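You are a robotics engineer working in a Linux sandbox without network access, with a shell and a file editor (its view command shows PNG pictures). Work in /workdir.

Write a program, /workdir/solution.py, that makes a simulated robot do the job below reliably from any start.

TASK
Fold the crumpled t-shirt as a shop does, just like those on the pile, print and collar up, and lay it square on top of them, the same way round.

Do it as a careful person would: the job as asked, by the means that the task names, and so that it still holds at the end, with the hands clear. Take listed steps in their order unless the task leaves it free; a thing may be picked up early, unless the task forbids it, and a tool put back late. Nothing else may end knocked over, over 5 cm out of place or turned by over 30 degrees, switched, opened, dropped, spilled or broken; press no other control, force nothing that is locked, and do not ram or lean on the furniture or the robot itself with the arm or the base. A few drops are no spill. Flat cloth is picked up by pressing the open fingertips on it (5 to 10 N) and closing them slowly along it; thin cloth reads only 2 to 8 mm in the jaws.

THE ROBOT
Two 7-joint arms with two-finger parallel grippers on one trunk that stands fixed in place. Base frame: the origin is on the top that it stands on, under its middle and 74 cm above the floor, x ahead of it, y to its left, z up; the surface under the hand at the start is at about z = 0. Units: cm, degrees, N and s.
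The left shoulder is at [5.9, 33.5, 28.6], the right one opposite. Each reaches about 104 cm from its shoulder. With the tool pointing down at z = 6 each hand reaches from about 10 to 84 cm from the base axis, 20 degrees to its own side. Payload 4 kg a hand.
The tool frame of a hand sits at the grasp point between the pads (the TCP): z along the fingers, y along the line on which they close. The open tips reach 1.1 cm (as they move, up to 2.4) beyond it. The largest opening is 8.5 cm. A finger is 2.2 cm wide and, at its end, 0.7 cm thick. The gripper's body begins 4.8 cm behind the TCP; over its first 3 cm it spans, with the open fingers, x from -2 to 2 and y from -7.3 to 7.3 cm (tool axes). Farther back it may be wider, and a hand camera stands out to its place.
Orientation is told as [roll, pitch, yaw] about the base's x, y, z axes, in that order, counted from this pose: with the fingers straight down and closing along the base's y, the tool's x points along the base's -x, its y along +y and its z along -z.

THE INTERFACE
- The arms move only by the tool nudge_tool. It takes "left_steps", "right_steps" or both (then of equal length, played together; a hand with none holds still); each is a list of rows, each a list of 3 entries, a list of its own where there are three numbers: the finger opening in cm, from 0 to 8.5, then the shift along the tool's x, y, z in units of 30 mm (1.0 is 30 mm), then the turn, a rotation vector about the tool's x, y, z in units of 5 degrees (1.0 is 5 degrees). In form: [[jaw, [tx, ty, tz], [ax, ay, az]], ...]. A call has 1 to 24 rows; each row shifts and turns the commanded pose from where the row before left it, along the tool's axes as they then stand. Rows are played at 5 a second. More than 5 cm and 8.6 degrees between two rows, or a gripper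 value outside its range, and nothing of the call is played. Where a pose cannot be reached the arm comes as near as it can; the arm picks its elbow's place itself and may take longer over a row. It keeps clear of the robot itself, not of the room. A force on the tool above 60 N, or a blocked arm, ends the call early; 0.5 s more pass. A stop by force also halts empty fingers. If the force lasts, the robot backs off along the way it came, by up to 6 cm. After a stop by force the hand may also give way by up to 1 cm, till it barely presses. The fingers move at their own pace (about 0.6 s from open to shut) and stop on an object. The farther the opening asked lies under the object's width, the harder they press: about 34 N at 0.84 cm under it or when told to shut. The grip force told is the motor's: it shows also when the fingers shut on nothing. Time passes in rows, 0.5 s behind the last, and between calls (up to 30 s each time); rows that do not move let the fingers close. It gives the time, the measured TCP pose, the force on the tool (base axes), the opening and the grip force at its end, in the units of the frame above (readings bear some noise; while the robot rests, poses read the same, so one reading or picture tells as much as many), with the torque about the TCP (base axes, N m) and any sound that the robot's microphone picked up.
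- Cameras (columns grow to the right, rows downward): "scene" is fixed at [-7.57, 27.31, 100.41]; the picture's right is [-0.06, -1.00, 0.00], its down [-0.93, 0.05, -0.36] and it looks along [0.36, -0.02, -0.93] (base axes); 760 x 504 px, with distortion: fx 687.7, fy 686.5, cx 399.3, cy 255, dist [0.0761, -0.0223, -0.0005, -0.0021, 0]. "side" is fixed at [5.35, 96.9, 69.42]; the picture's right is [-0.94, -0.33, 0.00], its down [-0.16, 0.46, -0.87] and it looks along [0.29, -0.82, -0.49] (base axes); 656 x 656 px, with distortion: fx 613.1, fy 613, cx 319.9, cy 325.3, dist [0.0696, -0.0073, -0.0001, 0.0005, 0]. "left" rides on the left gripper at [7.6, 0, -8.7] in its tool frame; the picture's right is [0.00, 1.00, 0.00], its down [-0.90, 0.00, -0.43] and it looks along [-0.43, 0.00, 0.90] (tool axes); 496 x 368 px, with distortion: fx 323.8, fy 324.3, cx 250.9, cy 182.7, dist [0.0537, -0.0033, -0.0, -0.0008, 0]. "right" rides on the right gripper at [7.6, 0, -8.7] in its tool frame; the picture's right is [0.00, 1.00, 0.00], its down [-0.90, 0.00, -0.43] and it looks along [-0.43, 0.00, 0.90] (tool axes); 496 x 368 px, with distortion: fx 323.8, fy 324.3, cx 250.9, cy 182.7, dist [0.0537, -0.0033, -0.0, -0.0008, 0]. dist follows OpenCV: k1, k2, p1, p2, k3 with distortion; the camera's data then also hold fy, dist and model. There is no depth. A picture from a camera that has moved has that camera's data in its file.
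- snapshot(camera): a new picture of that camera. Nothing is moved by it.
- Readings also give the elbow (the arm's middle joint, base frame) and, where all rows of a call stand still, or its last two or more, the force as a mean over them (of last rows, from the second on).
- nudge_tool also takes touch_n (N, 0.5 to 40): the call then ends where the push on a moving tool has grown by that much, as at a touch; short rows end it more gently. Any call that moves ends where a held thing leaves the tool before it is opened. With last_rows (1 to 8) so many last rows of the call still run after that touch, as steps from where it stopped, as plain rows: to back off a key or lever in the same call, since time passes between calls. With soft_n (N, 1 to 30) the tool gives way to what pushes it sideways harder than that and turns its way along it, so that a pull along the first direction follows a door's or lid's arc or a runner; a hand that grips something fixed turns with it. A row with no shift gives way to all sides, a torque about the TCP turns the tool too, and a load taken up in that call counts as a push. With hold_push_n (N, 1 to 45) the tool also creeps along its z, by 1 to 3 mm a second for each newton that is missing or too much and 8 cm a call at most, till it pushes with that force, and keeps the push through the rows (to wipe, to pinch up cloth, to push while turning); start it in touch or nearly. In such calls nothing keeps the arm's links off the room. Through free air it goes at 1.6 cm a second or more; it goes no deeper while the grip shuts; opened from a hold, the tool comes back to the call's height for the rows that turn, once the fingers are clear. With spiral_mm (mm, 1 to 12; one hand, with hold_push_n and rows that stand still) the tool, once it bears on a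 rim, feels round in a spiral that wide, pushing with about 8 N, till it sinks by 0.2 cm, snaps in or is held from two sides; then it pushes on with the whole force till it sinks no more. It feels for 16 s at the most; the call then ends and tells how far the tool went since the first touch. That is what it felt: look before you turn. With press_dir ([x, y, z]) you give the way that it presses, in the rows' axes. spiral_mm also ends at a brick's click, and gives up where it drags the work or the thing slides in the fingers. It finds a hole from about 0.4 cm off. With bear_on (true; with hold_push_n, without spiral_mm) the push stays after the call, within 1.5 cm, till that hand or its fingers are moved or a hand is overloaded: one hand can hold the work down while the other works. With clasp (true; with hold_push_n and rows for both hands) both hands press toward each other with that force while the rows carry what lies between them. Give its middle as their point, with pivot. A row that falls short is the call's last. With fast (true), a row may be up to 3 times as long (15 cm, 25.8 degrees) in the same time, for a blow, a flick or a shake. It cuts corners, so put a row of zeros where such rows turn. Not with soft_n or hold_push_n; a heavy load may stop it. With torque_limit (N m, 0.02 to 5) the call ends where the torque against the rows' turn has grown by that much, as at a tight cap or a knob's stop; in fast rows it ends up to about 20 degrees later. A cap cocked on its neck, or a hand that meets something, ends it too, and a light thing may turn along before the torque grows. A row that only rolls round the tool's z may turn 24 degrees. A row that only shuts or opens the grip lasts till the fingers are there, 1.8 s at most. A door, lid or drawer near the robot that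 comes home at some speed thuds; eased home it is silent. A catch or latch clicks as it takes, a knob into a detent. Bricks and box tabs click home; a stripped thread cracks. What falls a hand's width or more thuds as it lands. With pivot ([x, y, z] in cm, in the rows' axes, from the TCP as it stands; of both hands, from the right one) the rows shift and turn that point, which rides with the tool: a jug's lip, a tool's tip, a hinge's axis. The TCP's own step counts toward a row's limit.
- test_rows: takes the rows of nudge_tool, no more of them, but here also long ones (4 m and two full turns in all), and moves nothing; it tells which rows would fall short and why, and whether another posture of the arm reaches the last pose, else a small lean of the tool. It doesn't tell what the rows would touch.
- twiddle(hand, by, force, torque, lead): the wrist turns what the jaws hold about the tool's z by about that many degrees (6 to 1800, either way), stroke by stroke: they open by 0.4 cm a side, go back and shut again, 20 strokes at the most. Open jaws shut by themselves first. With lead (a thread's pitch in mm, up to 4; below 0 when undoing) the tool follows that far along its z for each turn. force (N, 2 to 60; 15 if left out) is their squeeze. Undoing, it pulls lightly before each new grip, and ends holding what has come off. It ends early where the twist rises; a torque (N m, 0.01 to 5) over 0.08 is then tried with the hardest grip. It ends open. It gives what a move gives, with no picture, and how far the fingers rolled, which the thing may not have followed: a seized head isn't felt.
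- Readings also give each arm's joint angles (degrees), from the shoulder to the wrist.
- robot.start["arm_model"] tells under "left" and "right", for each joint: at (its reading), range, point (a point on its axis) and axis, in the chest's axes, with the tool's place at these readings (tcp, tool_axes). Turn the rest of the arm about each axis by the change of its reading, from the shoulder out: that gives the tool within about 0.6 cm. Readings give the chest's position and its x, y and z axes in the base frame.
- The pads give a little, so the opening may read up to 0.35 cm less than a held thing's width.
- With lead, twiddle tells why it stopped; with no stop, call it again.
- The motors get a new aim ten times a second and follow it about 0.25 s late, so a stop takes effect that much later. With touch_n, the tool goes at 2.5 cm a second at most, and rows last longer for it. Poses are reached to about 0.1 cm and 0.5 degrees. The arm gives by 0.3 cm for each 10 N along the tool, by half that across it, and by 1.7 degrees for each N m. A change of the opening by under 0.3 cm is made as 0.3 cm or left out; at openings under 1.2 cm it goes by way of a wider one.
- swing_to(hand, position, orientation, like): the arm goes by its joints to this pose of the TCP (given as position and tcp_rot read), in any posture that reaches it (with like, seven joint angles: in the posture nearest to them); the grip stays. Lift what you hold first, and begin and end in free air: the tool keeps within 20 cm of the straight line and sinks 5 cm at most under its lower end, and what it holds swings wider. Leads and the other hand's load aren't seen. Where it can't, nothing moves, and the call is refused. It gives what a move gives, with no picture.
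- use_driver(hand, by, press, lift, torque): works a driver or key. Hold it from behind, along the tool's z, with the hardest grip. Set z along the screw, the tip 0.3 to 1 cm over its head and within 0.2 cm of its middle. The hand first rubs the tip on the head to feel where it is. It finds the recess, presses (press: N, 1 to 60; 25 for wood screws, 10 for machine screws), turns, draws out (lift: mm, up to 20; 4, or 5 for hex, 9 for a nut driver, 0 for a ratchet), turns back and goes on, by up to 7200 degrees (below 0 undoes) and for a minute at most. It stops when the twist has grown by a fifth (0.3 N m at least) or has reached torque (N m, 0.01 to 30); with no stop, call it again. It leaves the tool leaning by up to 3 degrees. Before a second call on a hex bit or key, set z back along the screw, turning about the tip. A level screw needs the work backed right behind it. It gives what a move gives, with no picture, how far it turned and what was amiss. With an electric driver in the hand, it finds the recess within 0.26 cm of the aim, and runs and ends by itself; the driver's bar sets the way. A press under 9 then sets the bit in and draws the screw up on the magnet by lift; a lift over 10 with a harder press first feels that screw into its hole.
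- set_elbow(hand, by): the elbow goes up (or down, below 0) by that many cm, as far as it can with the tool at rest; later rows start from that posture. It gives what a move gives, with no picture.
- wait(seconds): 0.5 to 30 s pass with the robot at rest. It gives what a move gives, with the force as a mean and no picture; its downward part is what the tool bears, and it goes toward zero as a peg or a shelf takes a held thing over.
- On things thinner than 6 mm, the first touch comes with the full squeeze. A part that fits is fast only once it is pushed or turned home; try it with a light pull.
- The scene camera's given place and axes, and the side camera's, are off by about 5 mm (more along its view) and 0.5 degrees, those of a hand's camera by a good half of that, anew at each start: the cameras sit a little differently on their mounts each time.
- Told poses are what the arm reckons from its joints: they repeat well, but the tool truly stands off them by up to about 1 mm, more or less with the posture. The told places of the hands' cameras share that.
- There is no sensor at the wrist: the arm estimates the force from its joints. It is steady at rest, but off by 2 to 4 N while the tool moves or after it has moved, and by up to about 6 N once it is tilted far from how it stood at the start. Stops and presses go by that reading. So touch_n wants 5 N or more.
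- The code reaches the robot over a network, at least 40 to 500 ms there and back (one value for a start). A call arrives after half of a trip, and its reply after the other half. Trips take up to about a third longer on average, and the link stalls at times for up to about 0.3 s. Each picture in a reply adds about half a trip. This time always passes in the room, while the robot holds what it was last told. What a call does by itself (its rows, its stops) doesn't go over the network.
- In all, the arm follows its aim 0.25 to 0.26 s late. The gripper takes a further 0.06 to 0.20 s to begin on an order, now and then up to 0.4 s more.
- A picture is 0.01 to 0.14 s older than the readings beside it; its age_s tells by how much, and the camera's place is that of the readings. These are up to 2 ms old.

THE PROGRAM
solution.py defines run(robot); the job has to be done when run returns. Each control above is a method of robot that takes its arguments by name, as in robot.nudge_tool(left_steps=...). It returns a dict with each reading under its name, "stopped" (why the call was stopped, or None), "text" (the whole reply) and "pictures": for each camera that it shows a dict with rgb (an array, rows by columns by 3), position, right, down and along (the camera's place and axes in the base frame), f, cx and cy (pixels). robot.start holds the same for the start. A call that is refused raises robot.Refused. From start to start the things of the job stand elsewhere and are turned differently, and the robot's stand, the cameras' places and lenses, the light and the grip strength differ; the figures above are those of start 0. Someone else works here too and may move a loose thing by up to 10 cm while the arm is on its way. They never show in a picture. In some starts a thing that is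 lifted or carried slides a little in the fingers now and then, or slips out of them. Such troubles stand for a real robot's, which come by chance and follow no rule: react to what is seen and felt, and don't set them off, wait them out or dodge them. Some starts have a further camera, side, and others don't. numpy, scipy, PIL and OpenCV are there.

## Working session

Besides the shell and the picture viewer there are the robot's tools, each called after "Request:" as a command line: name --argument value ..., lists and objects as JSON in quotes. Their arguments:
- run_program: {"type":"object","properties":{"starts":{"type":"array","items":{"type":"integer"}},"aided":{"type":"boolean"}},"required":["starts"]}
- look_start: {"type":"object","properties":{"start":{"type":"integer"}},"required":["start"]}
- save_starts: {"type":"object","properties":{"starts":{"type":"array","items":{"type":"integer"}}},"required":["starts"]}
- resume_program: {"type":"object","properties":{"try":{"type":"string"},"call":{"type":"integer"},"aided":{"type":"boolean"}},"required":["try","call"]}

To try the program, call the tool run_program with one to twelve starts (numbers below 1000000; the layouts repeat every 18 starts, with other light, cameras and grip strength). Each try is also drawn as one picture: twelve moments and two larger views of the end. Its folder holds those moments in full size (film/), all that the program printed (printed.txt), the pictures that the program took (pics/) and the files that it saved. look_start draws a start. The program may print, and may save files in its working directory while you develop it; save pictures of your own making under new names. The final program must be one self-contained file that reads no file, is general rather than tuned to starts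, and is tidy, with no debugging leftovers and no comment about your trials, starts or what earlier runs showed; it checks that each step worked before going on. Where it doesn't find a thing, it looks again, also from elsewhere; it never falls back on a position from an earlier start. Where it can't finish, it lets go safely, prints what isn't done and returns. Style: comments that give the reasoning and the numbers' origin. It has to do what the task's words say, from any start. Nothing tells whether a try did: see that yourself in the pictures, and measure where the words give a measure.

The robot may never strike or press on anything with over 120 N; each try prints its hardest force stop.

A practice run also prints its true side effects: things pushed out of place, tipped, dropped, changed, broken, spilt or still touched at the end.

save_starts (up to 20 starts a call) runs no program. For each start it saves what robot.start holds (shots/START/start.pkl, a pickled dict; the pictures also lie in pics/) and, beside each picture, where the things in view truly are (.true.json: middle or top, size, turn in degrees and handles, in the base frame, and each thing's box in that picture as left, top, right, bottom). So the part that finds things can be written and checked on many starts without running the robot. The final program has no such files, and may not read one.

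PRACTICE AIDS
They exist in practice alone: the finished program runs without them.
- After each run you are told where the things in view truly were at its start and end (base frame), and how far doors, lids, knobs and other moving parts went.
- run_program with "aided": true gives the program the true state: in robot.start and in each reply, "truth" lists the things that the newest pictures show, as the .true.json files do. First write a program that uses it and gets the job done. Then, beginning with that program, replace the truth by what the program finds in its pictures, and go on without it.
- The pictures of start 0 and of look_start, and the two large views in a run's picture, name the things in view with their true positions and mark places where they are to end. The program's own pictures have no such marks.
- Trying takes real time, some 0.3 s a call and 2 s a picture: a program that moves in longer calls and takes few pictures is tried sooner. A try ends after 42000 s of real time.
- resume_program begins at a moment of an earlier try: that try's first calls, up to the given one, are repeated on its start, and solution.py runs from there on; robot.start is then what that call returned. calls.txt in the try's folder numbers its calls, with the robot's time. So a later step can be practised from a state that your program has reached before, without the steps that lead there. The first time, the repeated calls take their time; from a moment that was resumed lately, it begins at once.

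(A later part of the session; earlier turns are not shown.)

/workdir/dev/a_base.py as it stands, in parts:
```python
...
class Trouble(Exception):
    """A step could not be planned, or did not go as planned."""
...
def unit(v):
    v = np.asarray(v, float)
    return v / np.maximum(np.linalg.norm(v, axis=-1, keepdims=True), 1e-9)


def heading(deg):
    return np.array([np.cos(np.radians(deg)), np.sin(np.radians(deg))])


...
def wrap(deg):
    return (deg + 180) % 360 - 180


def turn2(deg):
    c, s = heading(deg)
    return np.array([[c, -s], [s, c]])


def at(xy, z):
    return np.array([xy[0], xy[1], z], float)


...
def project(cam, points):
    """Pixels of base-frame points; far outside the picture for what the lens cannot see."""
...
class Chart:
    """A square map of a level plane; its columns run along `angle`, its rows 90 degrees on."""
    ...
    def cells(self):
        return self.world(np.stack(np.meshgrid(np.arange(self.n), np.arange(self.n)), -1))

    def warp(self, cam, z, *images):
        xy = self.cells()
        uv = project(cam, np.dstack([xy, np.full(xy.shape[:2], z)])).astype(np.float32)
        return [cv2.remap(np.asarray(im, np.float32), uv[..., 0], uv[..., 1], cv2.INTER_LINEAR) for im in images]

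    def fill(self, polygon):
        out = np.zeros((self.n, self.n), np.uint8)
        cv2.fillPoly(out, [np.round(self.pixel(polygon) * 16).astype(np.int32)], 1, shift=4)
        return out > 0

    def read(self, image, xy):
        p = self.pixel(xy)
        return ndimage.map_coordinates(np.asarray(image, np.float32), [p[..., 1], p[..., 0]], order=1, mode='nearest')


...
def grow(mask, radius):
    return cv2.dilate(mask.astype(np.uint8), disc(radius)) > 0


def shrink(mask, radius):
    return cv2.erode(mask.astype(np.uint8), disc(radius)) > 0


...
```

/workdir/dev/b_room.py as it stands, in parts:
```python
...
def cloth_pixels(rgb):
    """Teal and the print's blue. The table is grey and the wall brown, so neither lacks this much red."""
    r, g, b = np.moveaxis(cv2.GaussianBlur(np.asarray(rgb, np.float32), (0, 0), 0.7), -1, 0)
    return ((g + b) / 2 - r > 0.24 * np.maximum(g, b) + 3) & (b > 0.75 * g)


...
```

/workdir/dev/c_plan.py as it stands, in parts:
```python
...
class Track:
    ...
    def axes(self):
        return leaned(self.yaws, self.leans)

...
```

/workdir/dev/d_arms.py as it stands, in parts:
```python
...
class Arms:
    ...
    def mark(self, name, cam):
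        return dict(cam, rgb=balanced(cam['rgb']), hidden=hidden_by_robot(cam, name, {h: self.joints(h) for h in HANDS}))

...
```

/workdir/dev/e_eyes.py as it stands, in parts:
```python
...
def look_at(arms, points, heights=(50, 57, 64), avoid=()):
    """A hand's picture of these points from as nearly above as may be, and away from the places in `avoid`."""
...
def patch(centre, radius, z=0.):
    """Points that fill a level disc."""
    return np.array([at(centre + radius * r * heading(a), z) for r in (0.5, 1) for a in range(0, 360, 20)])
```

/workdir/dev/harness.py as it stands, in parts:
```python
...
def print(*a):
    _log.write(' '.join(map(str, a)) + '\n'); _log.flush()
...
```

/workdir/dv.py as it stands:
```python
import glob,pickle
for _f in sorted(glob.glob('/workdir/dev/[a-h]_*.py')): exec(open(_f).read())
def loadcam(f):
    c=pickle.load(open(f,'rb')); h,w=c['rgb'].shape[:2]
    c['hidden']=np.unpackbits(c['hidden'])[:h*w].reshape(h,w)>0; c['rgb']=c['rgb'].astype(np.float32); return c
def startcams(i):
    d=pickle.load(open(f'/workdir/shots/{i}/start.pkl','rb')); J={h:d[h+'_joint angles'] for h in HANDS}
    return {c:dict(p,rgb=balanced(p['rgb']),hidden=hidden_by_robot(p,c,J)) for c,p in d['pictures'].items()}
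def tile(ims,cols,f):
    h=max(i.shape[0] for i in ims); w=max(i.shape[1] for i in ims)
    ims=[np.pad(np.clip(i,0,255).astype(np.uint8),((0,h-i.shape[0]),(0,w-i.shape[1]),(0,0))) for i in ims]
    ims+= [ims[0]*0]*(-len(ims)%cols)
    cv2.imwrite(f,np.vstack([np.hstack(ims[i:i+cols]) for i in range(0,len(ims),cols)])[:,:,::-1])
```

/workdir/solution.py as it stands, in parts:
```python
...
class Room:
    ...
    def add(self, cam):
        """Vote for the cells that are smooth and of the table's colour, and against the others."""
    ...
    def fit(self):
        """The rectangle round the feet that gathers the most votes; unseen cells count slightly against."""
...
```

View /workdir/start0/pics/000_scene.png

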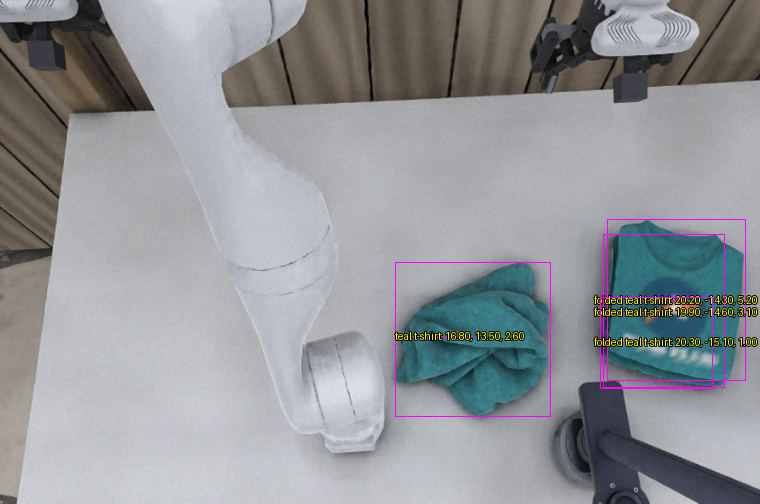

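```bash
cd /workdir && ls runs runs/007_start0 view | head -80; cat shots/0/pics/*scene.true.json; cat dev/lib0.py
```

```text
runs:
002_start12
003_start12
004_start12
004_start3
004_start30
004_start6
005_start12
006_start12
007_start0
007_start1
007_start10
007_start11
007_start13
007_start14
007_start15
007_start16
007_start2
007_start4
007_start6
007_start8

runs/007_start0:
calls.txt
cam002.pkl
cam004.pkl
cam006.pkl
film
film.png
log.txt
pics
printed.txt
solution.py

view:
a.png
m0.png
m1.png
o0.png
o1.png
sd.png
{"time_s": 0.0, "things": [{"name": "teal t-shirt", "centre": [16.8, 13.5, 2.6], "corners": [[18.6, 24.8, 0.8], [5.3, 15.5, 0.5], [11.7, 4.8, 3.1], [27.9, 5.9, 0.7]], "top_z": 7.3, "own_corners": [[18.7, 13.1, 0.1], [14.5, 18.3, 0.1], [11.8, 21.6, 0.5], [24.4, 7.2, 0.1]], "lies_open": 0.24, "neck": [15.2, 24.9, 0.1], "box": [395, 262, 550, 416]}, {"name": "folded teal t-shirt", "centre": [20.2, -14.3, 5.2], "size": [18.9, 22.9, 2.1], "yaw": -108.0, "tilt": 0, "foot_top_z": [4.2, 6.2], "box": [607, 219, 745, 380]}, {"name": "folded teal t-shirt", "centre": [19.9, -14.6, 3.1], "size": [18.9, 22.9, 2.1], "yaw": -107.0, "tilt": 0, "foot_top_z": [1.8, 4.3], "box": [603, 234, 724, 387]}, {"name": "folded teal t-shirt", "centre": [20.3, -15.1, 1.0], "size": [18.9, 22.9, 2.1], "yaw": -109.0, "tilt": 0, "foot_top_z": [-0.2, 2.2], "box": [600, 297, 712, 388]}]}import time, pickle
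_log = open('log.txt', 'w')
def print(*a): _log.write(' '.join(map(str, a)) + '\n'); _log.flush()
import numpy as np, cv2
from scipy.spatial.transform import Rotation as Rot
R0 = np.diag([-1., 1., -1.])
H = ('left', 'right')
def rot(r=0, p=0, y=0): return Rot.from_euler('xyz', [r, p, y], degrees=True).as_matrix() @ R0
def slerp(A, B, t): return A @ Rot.from_rotvec(Rot.from_matrix(A.T @ B).as_rotvec() * t).as_matrix()
def ang(A, B): return np.degrees(Rot.from_matrix(A.T @ B).magnitude())
class Bot:
    def __init__(s, robot):
        s.r = robot; s.last = robot.start; s.n = 0
        s.jaw = {h: (8.5 if s.last[h + '_finger_gap'] > 8.3 else (0 if s.last[h + '_finger_force'] > 5 else s.last[h + '_finger_gap'])) for h in H}
        s.t0 = time.time()
    def pos(s, h): return np.array(s.last[h + '_position'], float)
    def R(s, h): return rot(*s.last[h + '_tcp_rot'])
    def log(s, tag):
        l = s.last
        print(f"[{tag}] t={l['t']} real={time.time()-s.t0:.0f} stop={l['stopped']} pics={list(l.get('pictures',{}))}")
        for x in l['text'].splitlines():
            if not x.startswith(('t:', 'left_', 'right_', 'chest')) and 'allow a turn' not in x: print('     !!', x)
        for h in H:
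            print('    ', h, l[h + '_position'], l[h + '_tcp_rot'], 'F', l[h + '_force'], 'gap', l[h + '_finger_gap'], l[h + '_finger_force'], 'q', l[h + '_joint angles'])
        for t in l.get('truth') or []:
            if 'neck' in t: print('     truth', {k: v for k, v in t.items() if k not in ('box', 'name')})
    def rows(s, h, poses, jaws):
        p, R = s.pos(h), s.R(h); out = []
        for (q, Q), j in zip(poses, jaws):
            out.append([float(j), list(map(float, R.T @ (q - p) / 3)), list(map(float, np.degrees(Rot.from_matrix(R.T @ Q).as_rotvec()) / 5))])
            p, R = np.array(q, float), Q
        return out
    def play(s, paths, jaws=None, tag='', **kw):
        n = len(next(iter(paths.values())))
        for i in range(0, n, 24):
            a = {}
            for h, P in paths.items():
                J = jaws[h][i:i + 24] if jaws and h in jaws else [s.jaw[h]] * len(P[i:i + 24])
                a[h + '_steps'] = s.rows(h, P[i:i + 24], J); s.jaw[h] = J[-1]
            s.last = s.r.nudge_tool(**a, **kw)
            s.log(tag)
            if s.last['stopped']: break
        return s.last
    def go(s, step=4.5, tag='go', jaw=None, kw={}, **goals):
        """goals: hand=[(p,R),...] waypoints (equal counts)"""
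        goals = {h: (g if isinstance(g, list) else [g]) for h, g in goals.items()}
        cur = {h: (s.pos(h), s.R(h)) for h in goals}; paths = {h: [] for h in goals}
        for k in range(len(next(iter(goals.values())))):
            tgt = {h: (np.array(goals[h][k][0], float), goals[h][k][1] if goals[h][k][1] is not None else cur[h][1]) for h in goals}
            n = max(1, *[int(np.ceil(max(np.linalg.norm(tgt[h][0] - cur[h][0]) / step, ang(cur[h][1], tgt[h][1]) / 8))) for h in goals])
            for h in goals:
                paths[h] += [(cur[h][0] + (tgt[h][0] - cur[h][0]) * i / n, slerp(cur[h][1], tgt[h][1], i / n)) for i in range(1, n + 1)]
            cur = tgt
        if jaw: s.jaw.update(jaw)
        return s.play(paths, tag=tag, **kw)
    def grip(s, tag='grip', kw={}, **jaws):
        return s.play({h: [(s.pos(h), s.R(h))] * len(j) for h, j in jaws.items()}, jaws, tag=tag, **kw)
    def snap(s, *cams):
        out = []
        for c in cams:
            r = s.r.snapshot(camera=c); out.append(r['pictures'][c])
        print('snap', cams, f'real={time.time()-s.t0:.0f}')
        return out

def shirt(b): return [t for t in b.last['truth'] if 'neck' in t][0]
def pinch(b, w=4, **g):
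    b.go(**{h: ([p[0], p[1], 4.5], R) for h, (p, R) in g.items()}, jaw={h: w for h in g})
    b.go(**{h: ([p[0], p[1], 2.75], R) for h, (p, R) in g.items()}, step=1)
    b.grip(**{h: list(np.linspace(w, 0, 5)[1:]) + [0] for h in g}, kw=dict(hold_push_n=7))
```

```bash
cd /workdir && cat > t_p1.py <<'E'
from dv import *
ims=[]
for s in (1,4,8,10,11,13,14,0):
    f=sorted(glob.glob(f'runs/007_start{s}/cam*.pkl'))[1]
    c=loadcam(f); ims.append(c['rgb'])
tile(ims,3,'view/a.png')
E
python3 t_p1.py
```

```text
(no output)
```

View /workdir/view/a.png

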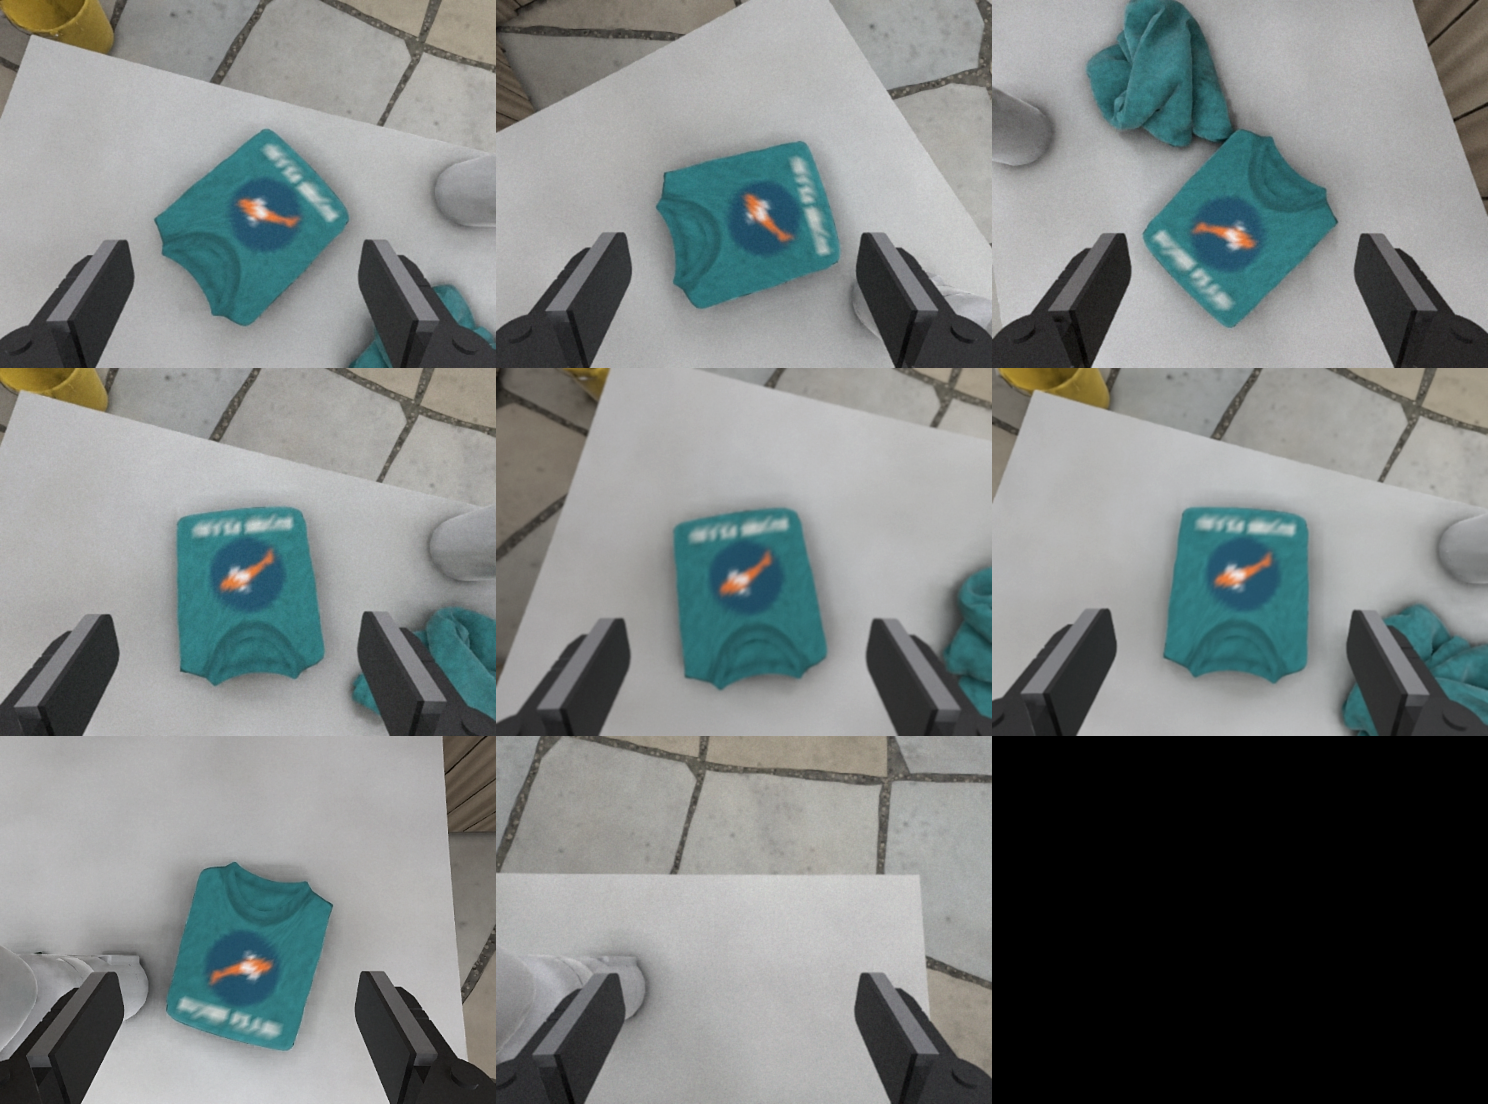

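```bash
cd /workdir && cat > dev/f_find.py <<'E'


# ---------------------------------------------------------------- finding the pile and the shirt

def garment_pixels(rgb):
    """Cloth with its print: white and orange count where cloth encloses them or lies close on both sides."""
    cloth = cloth_pixels(rgb)
    holes, count = ndimage.label(ndimage.binary_fill_holes(cloth) & ~cloth)
    return cloth | (holes > 0)


def blue_pixels(rgb):
    r, g, b = np.moveaxis(cv2.GaussianBlur(np.asarray(rgb, np.float32), (0, 0), 1.0), -1, 0)
    return (b - g > 0.13 * b + 2) & (g - r > 0.2 * g) & (b > 45)


def read_prints(cam, centre, half, z):
    """Every whole print on the level z: (middle of its disc, bearing from the text toward the collar)."""
    chart = Chart(centre, half, 5)
    rgb, free, blue, cloth = chart.warp(cam, z, cam['rgb'], ~cam['hidden'], blue_pixels(cam['rgb']), cloth_pixels(cam['rgb']))
    xy, found = chart.cells(), []
    blobs, count = ndimage.label(shrink(grow(blue > 0.5, 5), 5))
    for i in range(1, count + 1):
        if (blobs == i).sum() < 20 * 25:
            continue
        hull = cv2.convexHull(xy[blobs == i].astype(np.float32))
        middle, radius = cv2.minEnclosingCircle(hull)
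        if not 3.5 < radius < 6.2 or cv2.contourArea(hull) < 0.72 * np.pi * radius ** 2:
            continue
        moments = cv2.moments(hull)
        middle = np.array([moments['m10'], moments['m01']]) / moments['m00']
        # The text is a bar paler than the cloth, just beyond the disc, with cloth again beyond it.
        red = rgb[..., 0] / np.maximum(rgb[..., 1], 1)
        pale = np.clip((red - np.median(red[cloth > 0.5])) / 0.3, 0, 1) * (free > 0.5)
        bar = np.array([(x, y) for x in np.arange(-5, 5.1, 0.5) for y in (-0.4, 0, 0.4)])

        def contrast(a, d):
            rows = [chart.read(pale, middle + (bar - (0, d + e)) @ turn2(a - 90).T).mean() for e in (0, -1.3, 1.4)]
            return rows[0] - max(rows[1:])

        strength, a, d = max((contrast(a, d), a, d) for a in range(0, 360, 5) for d in radius * np.arange(1.2, 1.6, 0.1))
        strength, a, d = max((contrast(a + b, d + e), a + b, d + e) for b in range(-6, 7) for e in (-0.3, 0, 0.3))
        if strength > 0.2:
            found.append((middle, a, radius, d, strength))
    return found
E
cat > t_p2.py <<'E'
from dv import *
for s in (0,1,2,4,6,8,10,11,13,14,15,16):
    for f in sorted(glob.glob(f'runs/007_start{s}/cam*.pkl')):
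        c=loadcam(f); T=[t for t in c['truth'] if 'folded' in t['name']]
        if not T: continue
        t=max(T,key=lambda t:t['centre'][2])
        for m,a,r,d,st in read_prints(c,t['centre'][:2],30,6.0):
            print(s,f[-7:-4],np.round(c['position']),'off',np.round((m-t['centre'][:2])@turn2(t['yaw']),1),'ang',round(wrap(a-90-t['yaw']),1),'r %.2f d %.2f s %.2f'%(r,d,st),t['centre'][2])
import json
for s in range(18):
    for n,c in startcams(s).items():
        T=[t for t in json.load(open(f'shots/{s}/pics/000_{n}.true.json'))['things'] if 'folded' in t['name']] if glob.glob(f'shots/{s}/pics/000_{n}.true.json') else None
        if T is None: T=[t for t in json.load(open(glob.glob(f'shots/{s}/pics/*{n}.true.json')[0]))['things'] if 'folded' in t['name']]
        if not T: continue
        t=max(T,key=lambda t:t['centre'][2])
        for m,a,r,d,st in read_prints(c,t['centre'][:2],30,6.0):
            print(s,n,'off',np.round((m-t['centre'][:2])@turn2(t['yaw']),1),'ang',round(wrap(a-90-t['yaw']),1),'r %.2f d %.2f s %.2f'%(r,d,st),t['centre'][2])
E
python3 t_p2.py
```

```text
1 002 [ 25. -17.  64.] off [-0.4 -2.2] ang -1.0 r 4.62 d 6.16 s 0.64 5.2
1 004 [ 35. -45.  48.] off [-0.2 -2.2] ang -1.0 r 4.66 d 6.36 s 0.67 5.2
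1 006 [ 36. -21.  48.] off [-0.3 -2.1] ang 0.0 r 4.67 d 6.23 s 0.58 5.2
4 004 [ 18. -52.  48.] off [-0.1 -2.4] ang -5.0 r 4.69 d 6.40 s 0.62 5.2
4 007 [ 10. -68.  48.] off [-0.1 -2.2] ang -5.0 r 4.68 d 6.39 s 0.64 5.2
8 005 [ 41. -28.  48.] off [-0.4 -2.4] ang -2.0 r 4.63 d 6.32 s 0.69 5.2
8 007 [ 33. -12.  48.] off [-0.2 -2. ] ang -2.0 r 4.64 d 6.50 s 0.48 5.2
10 002 [ 18. -19.  64.] off [ 0.1 -2.8] ang 0.0 r 4.69 d 6.27 s 0.59 5.2
10 004 [ 36. -43.  48.] off [ 0.5 -2.2] ang -1.0 r 4.71 d 6.29 s 0.65 5.2
10 006 [ 28. -59.  48.] off [ 0.  -1.9] ang -2.0 r 4.75 d 6.18 s 0.64 5.2
11 002 [ 22. -20.  64.] off [ 0.2 -2.5] ang -1.0 r 4.61 d 6.46 s 0.61 5.2
11 004 [ 52. -43.  48.] off [-0.1 -1.8] ang -2.0 r 4.67 d 6.23 s 0.60 5.2
11 006 [ 36. -51.  48.] off [-0.7 -2.2] ang -4.0 r 4.65 d 6.35 s 0.68 5.2
13 002 [ 32. -29.  57.] off [-0.3 -1.8] ang -4.0 r 4.59 d 6.43 s 0.63 5.2
13 004 [ 38. -45.  48.] off [ 0.2 -2.2] ang -2.0 r 4.62 d 6.17 s 0.65 5.2
13 006 [ 22. -53.  48.] off [-0. -2.] ang -3.0 r 4.72 d 6.14 s 0.64 5.2
14 005 [ 2. 52. 48.] off [-0.6 -2.5] ang -1.0 r 4.69 d 6.26 s 0.65 5.2
14 007 [-6. 68. 48.] off [-0.4 -2.3] ang 0.0 r 4.72 d 6.44 s 0.50 5.2
0 scene off [-0.7 -2.2] ang -6.0 r 4.65 d 6.34 s 0.66 5.2
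1 scene off [-1.1 -2.2] ang -5.0 r 4.56 d 6.38 s 0.62 5.2
1 side off [-0.5 -1.4] ang 3.0 r 4.64 d 6.50 s 0.59 5.2
2 side off [-0.3 -3.3] ang -3.0 r 4.64 d 6.03 s 0.75 5.2
3 scene off [-0.6 -2. ] ang -2.0 r 4.61 d 6.46 s 0.65 5.2
4 scene off [ 0.1 -2.5] ang -2.0 r 4.61 d 6.30 s 0.66 5.2
4 side off [ 0.5 -2.9] ang -4.0 r 4.82 d 5.96 s 0.66 5.2
5 scene off [-0.3 -2.6] ang -3.0 r 4.72 d 6.14 s 0.70 5.2
6 scene off [-0.1 -0.9] ang -2.0 r 4.51 d 6.31 s 0.71 5.2
6 side off [ 0.2 -3.2] ang -1.0 r 4.64 d 6.04 s 0.58 5.2
7 scene off [-0.3 -2.1] ang -2.0 r 4.77 d 6.20 s 0.69 5.2
7 side off [-0.3 -2.4] ang -1.0 r 4.64 d 6.03 s 0.68 5.2
8 right off [-0.2 -2.9] ang -2.0 r 4.65 d 6.04 s 0.72 5.2
8 side off [-0.1 -2.7] ang -4.0 r 4.64 d 6.33 s 0.67 5.2
9 side off [ 0.4 -2.1] ang 0.0 r 4.72 d 6.13 s 0.71 5.2
10 side off [ 0.1 -2.9] ang 0.0 r 4.69 d 6.10 s 0.70 5.2
11 scene off [ 0.1 -2.4] ang -4.0 r 4.66 d 6.52 s 0.62 5.2
11 right off [ 0.1 -2.3] ang -3.0 r 4.72 d 6.14 s 0.64 5.2
12 scene off [-0.5 -2.5] ang -1.0 r 4.62 d 6.17 s 0.69 5.2
13 scene off [ 0.5 -2.5] ang -1.0 r 4.59 d 6.43 s 0.64 5.2
13 right off [ 0.1 -2.7] ang -6.0 r 4.70 d 6.11 s 0.56 5.2
13 side off [-1.9 -3.1] ang -2.0 r 4.45 d 5.93 s 0.67 5.2
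15 side off [ 0.2 -2.3] ang -2.0 r 4.68 d 6.09 s 0.70 5.2
16 scene off [ 0.2 -1.8] ang 2.0 r 4.65 d 5.58 s 0.21 5.2
16 side off [ 0.5 -2.4] ang -4.0 r 4.70 d 6.41 s 0.66 5.2
17 scene off [-0.8 -2.7] ang -2.0 r 4.58 d 6.41 s 0.71 5.2
```

```bash
cd /workdir && cat > dev/f_find.py <<'E'


# ---------------------------------------------------------------- finding the pile and the shirt

DISC_RADIUS = 4.68  # of the print's blue disc, measured on the pile's shirts


def blue_pixels(rgb):
    r, g, b = np.moveaxis(cv2.GaussianBlur(np.asarray(rgb, np.float32), (0, 0), 1.0), -1, 0)
    return (b - g > 0.13 * b + 2) & (g - r > 0.2 * g) & (b > 45)


def read_prints(cam, centre, half, z):
    """Every whole print, taken to lie on the level z: (middle of its disc, bearing of the collar, radius)."""
    chart = Chart(centre, half, 5)
    rgb, free, blue, cloth = chart.warp(cam, z, cam['rgb'], ~cam['hidden'], blue_pixels(cam['rgb']), cloth_pixels(cam['rgb']))
    xy, found = chart.cells(), []
    blobs, count = ndimage.label(shrink(grow(blue * free > 0.5, 5), 5))
    for i in 1 + np.flatnonzero(np.bincount(blobs.ravel())[1:] > 20 * chart.scale ** 2):
        hull = cv2.convexHull(xy[blobs == i].astype(np.float32))
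        moments, reach = cv2.moments(hull), cv2.minEnclosingCircle(hull)[1]
        middle, radius = np.array([moments['m10'], moments['m01']]) / moments['m00'], np.sqrt(moments['m00'] / np.pi)
        if not (3.5 < reach < 6.2 and radius > 0.85 * reach):
            continue
        # The text is a bar paler than the cloth, just beyond the disc on the side away from the collar.
        red = rgb[..., 0] / np.maximum(rgb[..., 1], 1)
        pale = np.clip((red - np.median(red[cloth > 0.5])) / 0.3, 0, 1) * (free > 0.5)
        bar = np.array([(x, y) for x in np.arange(-5, 5.1, 0.5) for y in (-0.4, 0, 0.4)])

        def contrast(a, d):
            rows = [chart.read(pale, middle + (bar - (0, d + e)) @ turn2(a - 90).T).mean() for e in (0, -1.3, 1.4)]
            return rows[0] - max(rows[1:]), a, d

        _, a, d = max(contrast(a, d) for a in range(0, 360, 5) for d in radius * np.arange(1.2, 1.6, 0.1))
        strength, a, d = max(contrast(a + b, d + e) for b in range(-6, 7) for e in (-0.3, 0, 0.3))
        if strength > 0.3:
            found.append((middle, a + 2, reach))  # the letters' weight slants the bar by 2 degrees
    return found


class Pile:
    """The top shirt of the pile; its y axis points to the collar."""
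    size = np.array([18.9, 22.9])
    DISC_AT = -2.25  # where a folded shirt's print lies along its length

    def __init__(self, disc_middle, collar, top):
        self.collar, self.top, self.axes = collar, top, turn2(collar - 90)
        self.centre = disc_middle - self.DISC_AT * heading(collar)

    def local(self, xy):
        return (xy - self.centre) @ self.axes

    def world(self, xy):
        return self.centre + np.asarray(xy) @ self.axes.T

    def box(self, margin):
        return self.world(np.array([(-1, -1), (1, -1), (1, 1), (-1, 1)]) * (self.size / 2 + margin))

    def covers(self, cam):
        """The pixels of a picture that the pile may fill; its lower shirts stand out by up to a centimetre."""
        outline = project(cam, [at(xy, z) for xy in self.box(0.9) for z in (0, self.top - 1)])
        mask = np.zeros(cam['hidden'].shape, np.uint8)
        if outline.min() > -5e3:
            cv2.fillConvexPoly(mask, cv2.convexHull(outline.astype(np.int32)), 1)
        return mask > 0


def piles_in(cam, centre, half):
    """The prints that lie well above the table, in the middle of a cloth rectangle of a folded shirt's size."""
    found, cloth = [], ndimage.binary_fill_holes(cloth_pixels(cam['rgb']))
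    for middle, collar, radius in read_prints(cam, centre, half, 6):
        # A print that looks larger than it is lies nearer to the camera.
        eye, nearer = cam['position'], DISC_RADIUS / radius
        top = eye[2] - (eye[2] - 6) * nearer
        level = (top + 6) / 2 if eye[2] < 55 else 6
        pile = Pile(eye[:2] + (middle - eye[:2]) * (eye[2] - level) / (eye[2] - 6), collar, level)
        ring = np.vstack([np.linspace(a, b, 8) for a, b in zip(pile.box(-2.8), np.roll(pile.box(-2.8), 1, 0))])
        u, v = project(cam, np.c_[ring, np.full(len(ring), level)]).T
        seen = ndimage.map_coordinates((~cam['hidden']).astype(float), [v, u], order=0) > 0
        if seen.mean() > 0.6 and ndimage.map_coordinates(cloth.astype(float), [v, u], order=0)[seen].mean() > 0.7:
            found.append(pile)
    return found


class Sighting:
    """The shirt as seen from above, put together from one or more pictures."""

    def __init__(self, room, cams, near, z=0.5):
        self.chart = chart = Chart(near, 62, 4)
        self.known, cloth, self.blue = np.zeros((3, chart.n, chart.n), bool)
        self.rgb = np.zeros((chart.n, chart.n, 3), np.float32)
        on_table = grow(chart.fill(room.corners), 10 * chart.scale)
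        for cam in cams:
            pile = room.pile.covers(cam)
            teal = cloth_pixels(cam['rgb']) & ~pile
            rgb, free, teal, blue = chart.warp(cam, z, cam['rgb'], ~cam['hidden'], teal, blue_pixels(cam['rgb']) & teal)
            new = (free > 0.99) & ~self.known
            self.rgb[new], cloth[new], self.blue[new] = rgb[new], teal[new] > 0.5, blue[new] > 0.5
            self.known |= new
        # White and orange of the print are holes in the teal; a gap in the cloth that shows the table is larger.
        parts, count = ndimage.label(grow(shrink(cloth & on_table, 2), 2))
        sizes = np.bincount(parts.ravel(), minlength=2)[1:] / chart.scale ** 2
        self.mask = ndimage.binary_fill_holes(grow(parts == 1 + sizes.argmax(), 2) & cloth) if sizes.max() > 100 else parts < 0
        self.blue &= shrink(self.mask, 2)
        self.area = self.mask.sum() / chart.scale ** 2
        self.points = chart.cells()[self.mask]
        self.cut_off = chart.cells()[grow(self.mask, 4) & ~self.known]
        if self.area:
            self.centre = self.points.mean(0)
            contours = cv2.findContours(self.mask.astype(np.uint8), cv2.RETR_EXTERNAL, cv2.CHAIN_APPROX_NONE)[0]
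            self.outline = chart.world(max(contours, key=len)[:, 0])

    def tip_near(self, xy, radius=5.):
        """The outline's sharpest point within this radius, and the direction from it into the cloth."""
        apart = np.linalg.norm(self.outline - xy, axis=1)
        nearby = self.outline[apart <= max(radius, apart.min())]
        inside = np.linalg.norm(self.points[::3] - nearby[:, None], axis=-1) < 5
        best = inside.sum(1).argmin()
        return nearby[best], unit(self.points[::3][inside[best]].mean(0) - nearby[best])


def note_pile(room, cam):
    """Someone may have moved the pile: take it from any picture that shows it well."""
    found = [p for p in piles_in(cam, room.pile.centre, 26) if np.linalg.norm(p.centre - room.pile.centre) < 14]
    if found:
        room.pile = min(found, key=lambda p: np.linalg.norm(p.centre - room.pile.centre))
    return bool(found)


def survey(arms):
    """Finds the table and the pile; returns where the shirt is."""
    room, pictures = arms.room, arms.robot.start['pictures']
    cams = [arms.mark(name, pictures[name]) for name in ('scene', 'side', 'left', 'right') if name in pictures]
    for cam in cams:
        room.add(cam)
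        room.fit()
    chart, visited = room.chart, []
    cells = chart.cells()
    for _ in range(9):
        piles = [p for cam in cams[::-1] for p in piles_in(cam, room.corners.mean(0), 80)]
        room.pile = piles[0] if piles else None
        on_table = grow(chart.fill(room.corners), 4)
        seen, cloth = np.zeros((2, chart.n, chart.n))
        for cam in cams:
            free = ~cam['hidden'] & ~(room.pile.covers(cam) if room.pile else False)
            free, teal = chart.warp(cam, 2, free, cloth_pixels(cam['rgb']) & free)
            seen, cloth = seen + free, cloth + teal
        parts, count = ndimage.label(shrink(on_table & (cloth > 0.5 * seen + 0.1), 1))
        blobs = sorted((cells[parts == i + 1] for i in range(count)), key=len, reverse=True)
        blobs = [b.mean(0) for b in blobs if len(b) > 25]
        if room.pile and blobs:
            return blobs[0]
        # Something is missing: look at any cloth not yet seen from above, then at the largest unseen part of the table.
        unseen = ndimage.uniform_filter((grow(on_table, 8) & (seen < 0.5)) + 0.01 * on_table, 31) * shrink(on_table, 10)
        for place in visited:
            unseen[np.linalg.norm(cells - place, axis=-1) < 18] = 0
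        places = [b for b in blobs if all(np.linalg.norm(b - v) > 12 for v in visited)]
        visited.append(places[0] if places else cells.reshape(-1, 2)[unseen.argmax()])
        cams.append(look_at(arms, patch(visited[-1], 24)))
        room.fit()
    raise Trouble('the %s was not found' % ('shirt' if room.pile else 'pile'))


def see_shirt(arms, near, radius, z=0.5, heights=(50, 57, 64)):
    """Looks at the shirt from above, again and from elsewhere till all of it has been seen."""
    room, cams, points = arms.room, [], patch(near, radius)
    for attempt in range(4):
        cams.append(look_at(arms, points, heights, avoid=[c['position'] for c in cams]))
        room.fit()
        note_pile(room, cams[-1])
        shirt = Sighting(room, cams, near, z)
        if shirt.area and len(shirt.cut_off) < 8:
            return shirt
        if shirt.area:
            points = np.vstack([patch(xy, 7) for xy in shirt.cut_off[::1 + len(shirt.cut_off) // 5]] + [patch(shirt.centre, 8)])
        else:
            points = patch(near + 18 * heading(120 * attempt), 25)
    if shirt.area:
        return shirt
    raise Trouble('the shirt was not found')
E
cat > t_p3.py <<'E'
from dv import *
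import json,time
for s in range(18):
    cams=startcams(s); T=[t for f in glob.glob(f'shots/{s}/pics/*.true.json') for t in json.load(open(f))['things'] if 'folded' in t['name']]
    t=max(T,key=lambda t:t['centre'][2]) if T else None
    for n,c in list(cams.items())+[(f[-7:-4],loadcam(f)) for f in sorted(glob.glob(f'runs/007_start{s}/cam*.pkl'))]:
        t0=time.time()
        for p in piles_in(c,(20,0),80):
            print(s,n,np.round(p.centre-t['centre'][:2],1) if t else p.centre,round(wrap(p.collar-90-t['yaw'])) if t else p.collar,round(p.top,1),'%.1f'%(time.time()-t0))
E
python3 t_p3.py
```

```text
0 scene [0.2 0.6] -3 6 0.2
1 scene [-0.2  1.2] 3 6 0.1
1 side [0.7 0.8] 4 6 0.1
1 002 [0.  0.4] 1 6 0.1
1 004 [0.  0.3] 2 5.9 0.1
1 006 [0.1 0.4] 2 5.9 0.1
2 side [-1.1  0.3] -1 6 0.1
3 scene [-0.2  0.7] 2 6 0.1
4 side [-0.7 -0.4] -2 6 0.1
4 004 [-0.1 -0. ] -3 6.0 0.1
4 007 [ 0.  -0.1] -3 6.0 0.1
5 scene [-0.3  0.3] 0 6 0.1
6 scene [1.2 0.6] 1 6 0.1
7 scene [0.2 0.1] -2 6 0.1
7 side [0.  0.3] 0 6 0.1
8 right [-0.1 -0.5] -3 5.9 0.1
8 side [-0.2 -0.4] -2 6 0.1
8 005 [-0.4 -0. ] 1 5.8 0.1
8 007 [-0.2  0.3] 2 5.8 0.1
10 side [-0.1 -0.7] -2 6 0.1
10 002 [-0.2 -0.5] 2 6 0.1
10 004 [ 0.4 -0.1] 1 6.1 0.1
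10 006 [0.2 0.1] -3 6.3 0.1
11 scene [ 0.  -0.2] 1 6 0.1
11 right [ 0.  -0.1] -1 6.2 0.1
11 004 [0.1 0.4] 1 5.9 0.1
11 006 [-0.5  0.4] -1 5.8 0.1
12 scene [-0.4  0.5] 1 6 0.1
13 scene [ 0.2 -0.4] 1 6 0.1
13 right [-0.5 -0.3] 8 6.1 0.1
13 002 [-0.   0.5] 1 6 0.1
13 004 [ 0.2 -0.1] 1 5.8 0.1
13 006 [0.2 0.1] -4 6.1 0.1
14 side [ 0.89651531 52.02536938] 163 6 0.1
14 005 [ 0.95447204 51.52618347] 163 6.0 0.1
14 007 [ 0.8062083 51.6975248] 165 6.1 0.1
15 side [-0.2 -0.3] -3 6 0.1
15 002 [-0.2  0.5] 1 6 0.1
16 side [ 0.5 -0.3] 1 6 0.1
17 scene [-0.7  0.6] -1 6 0.1
```

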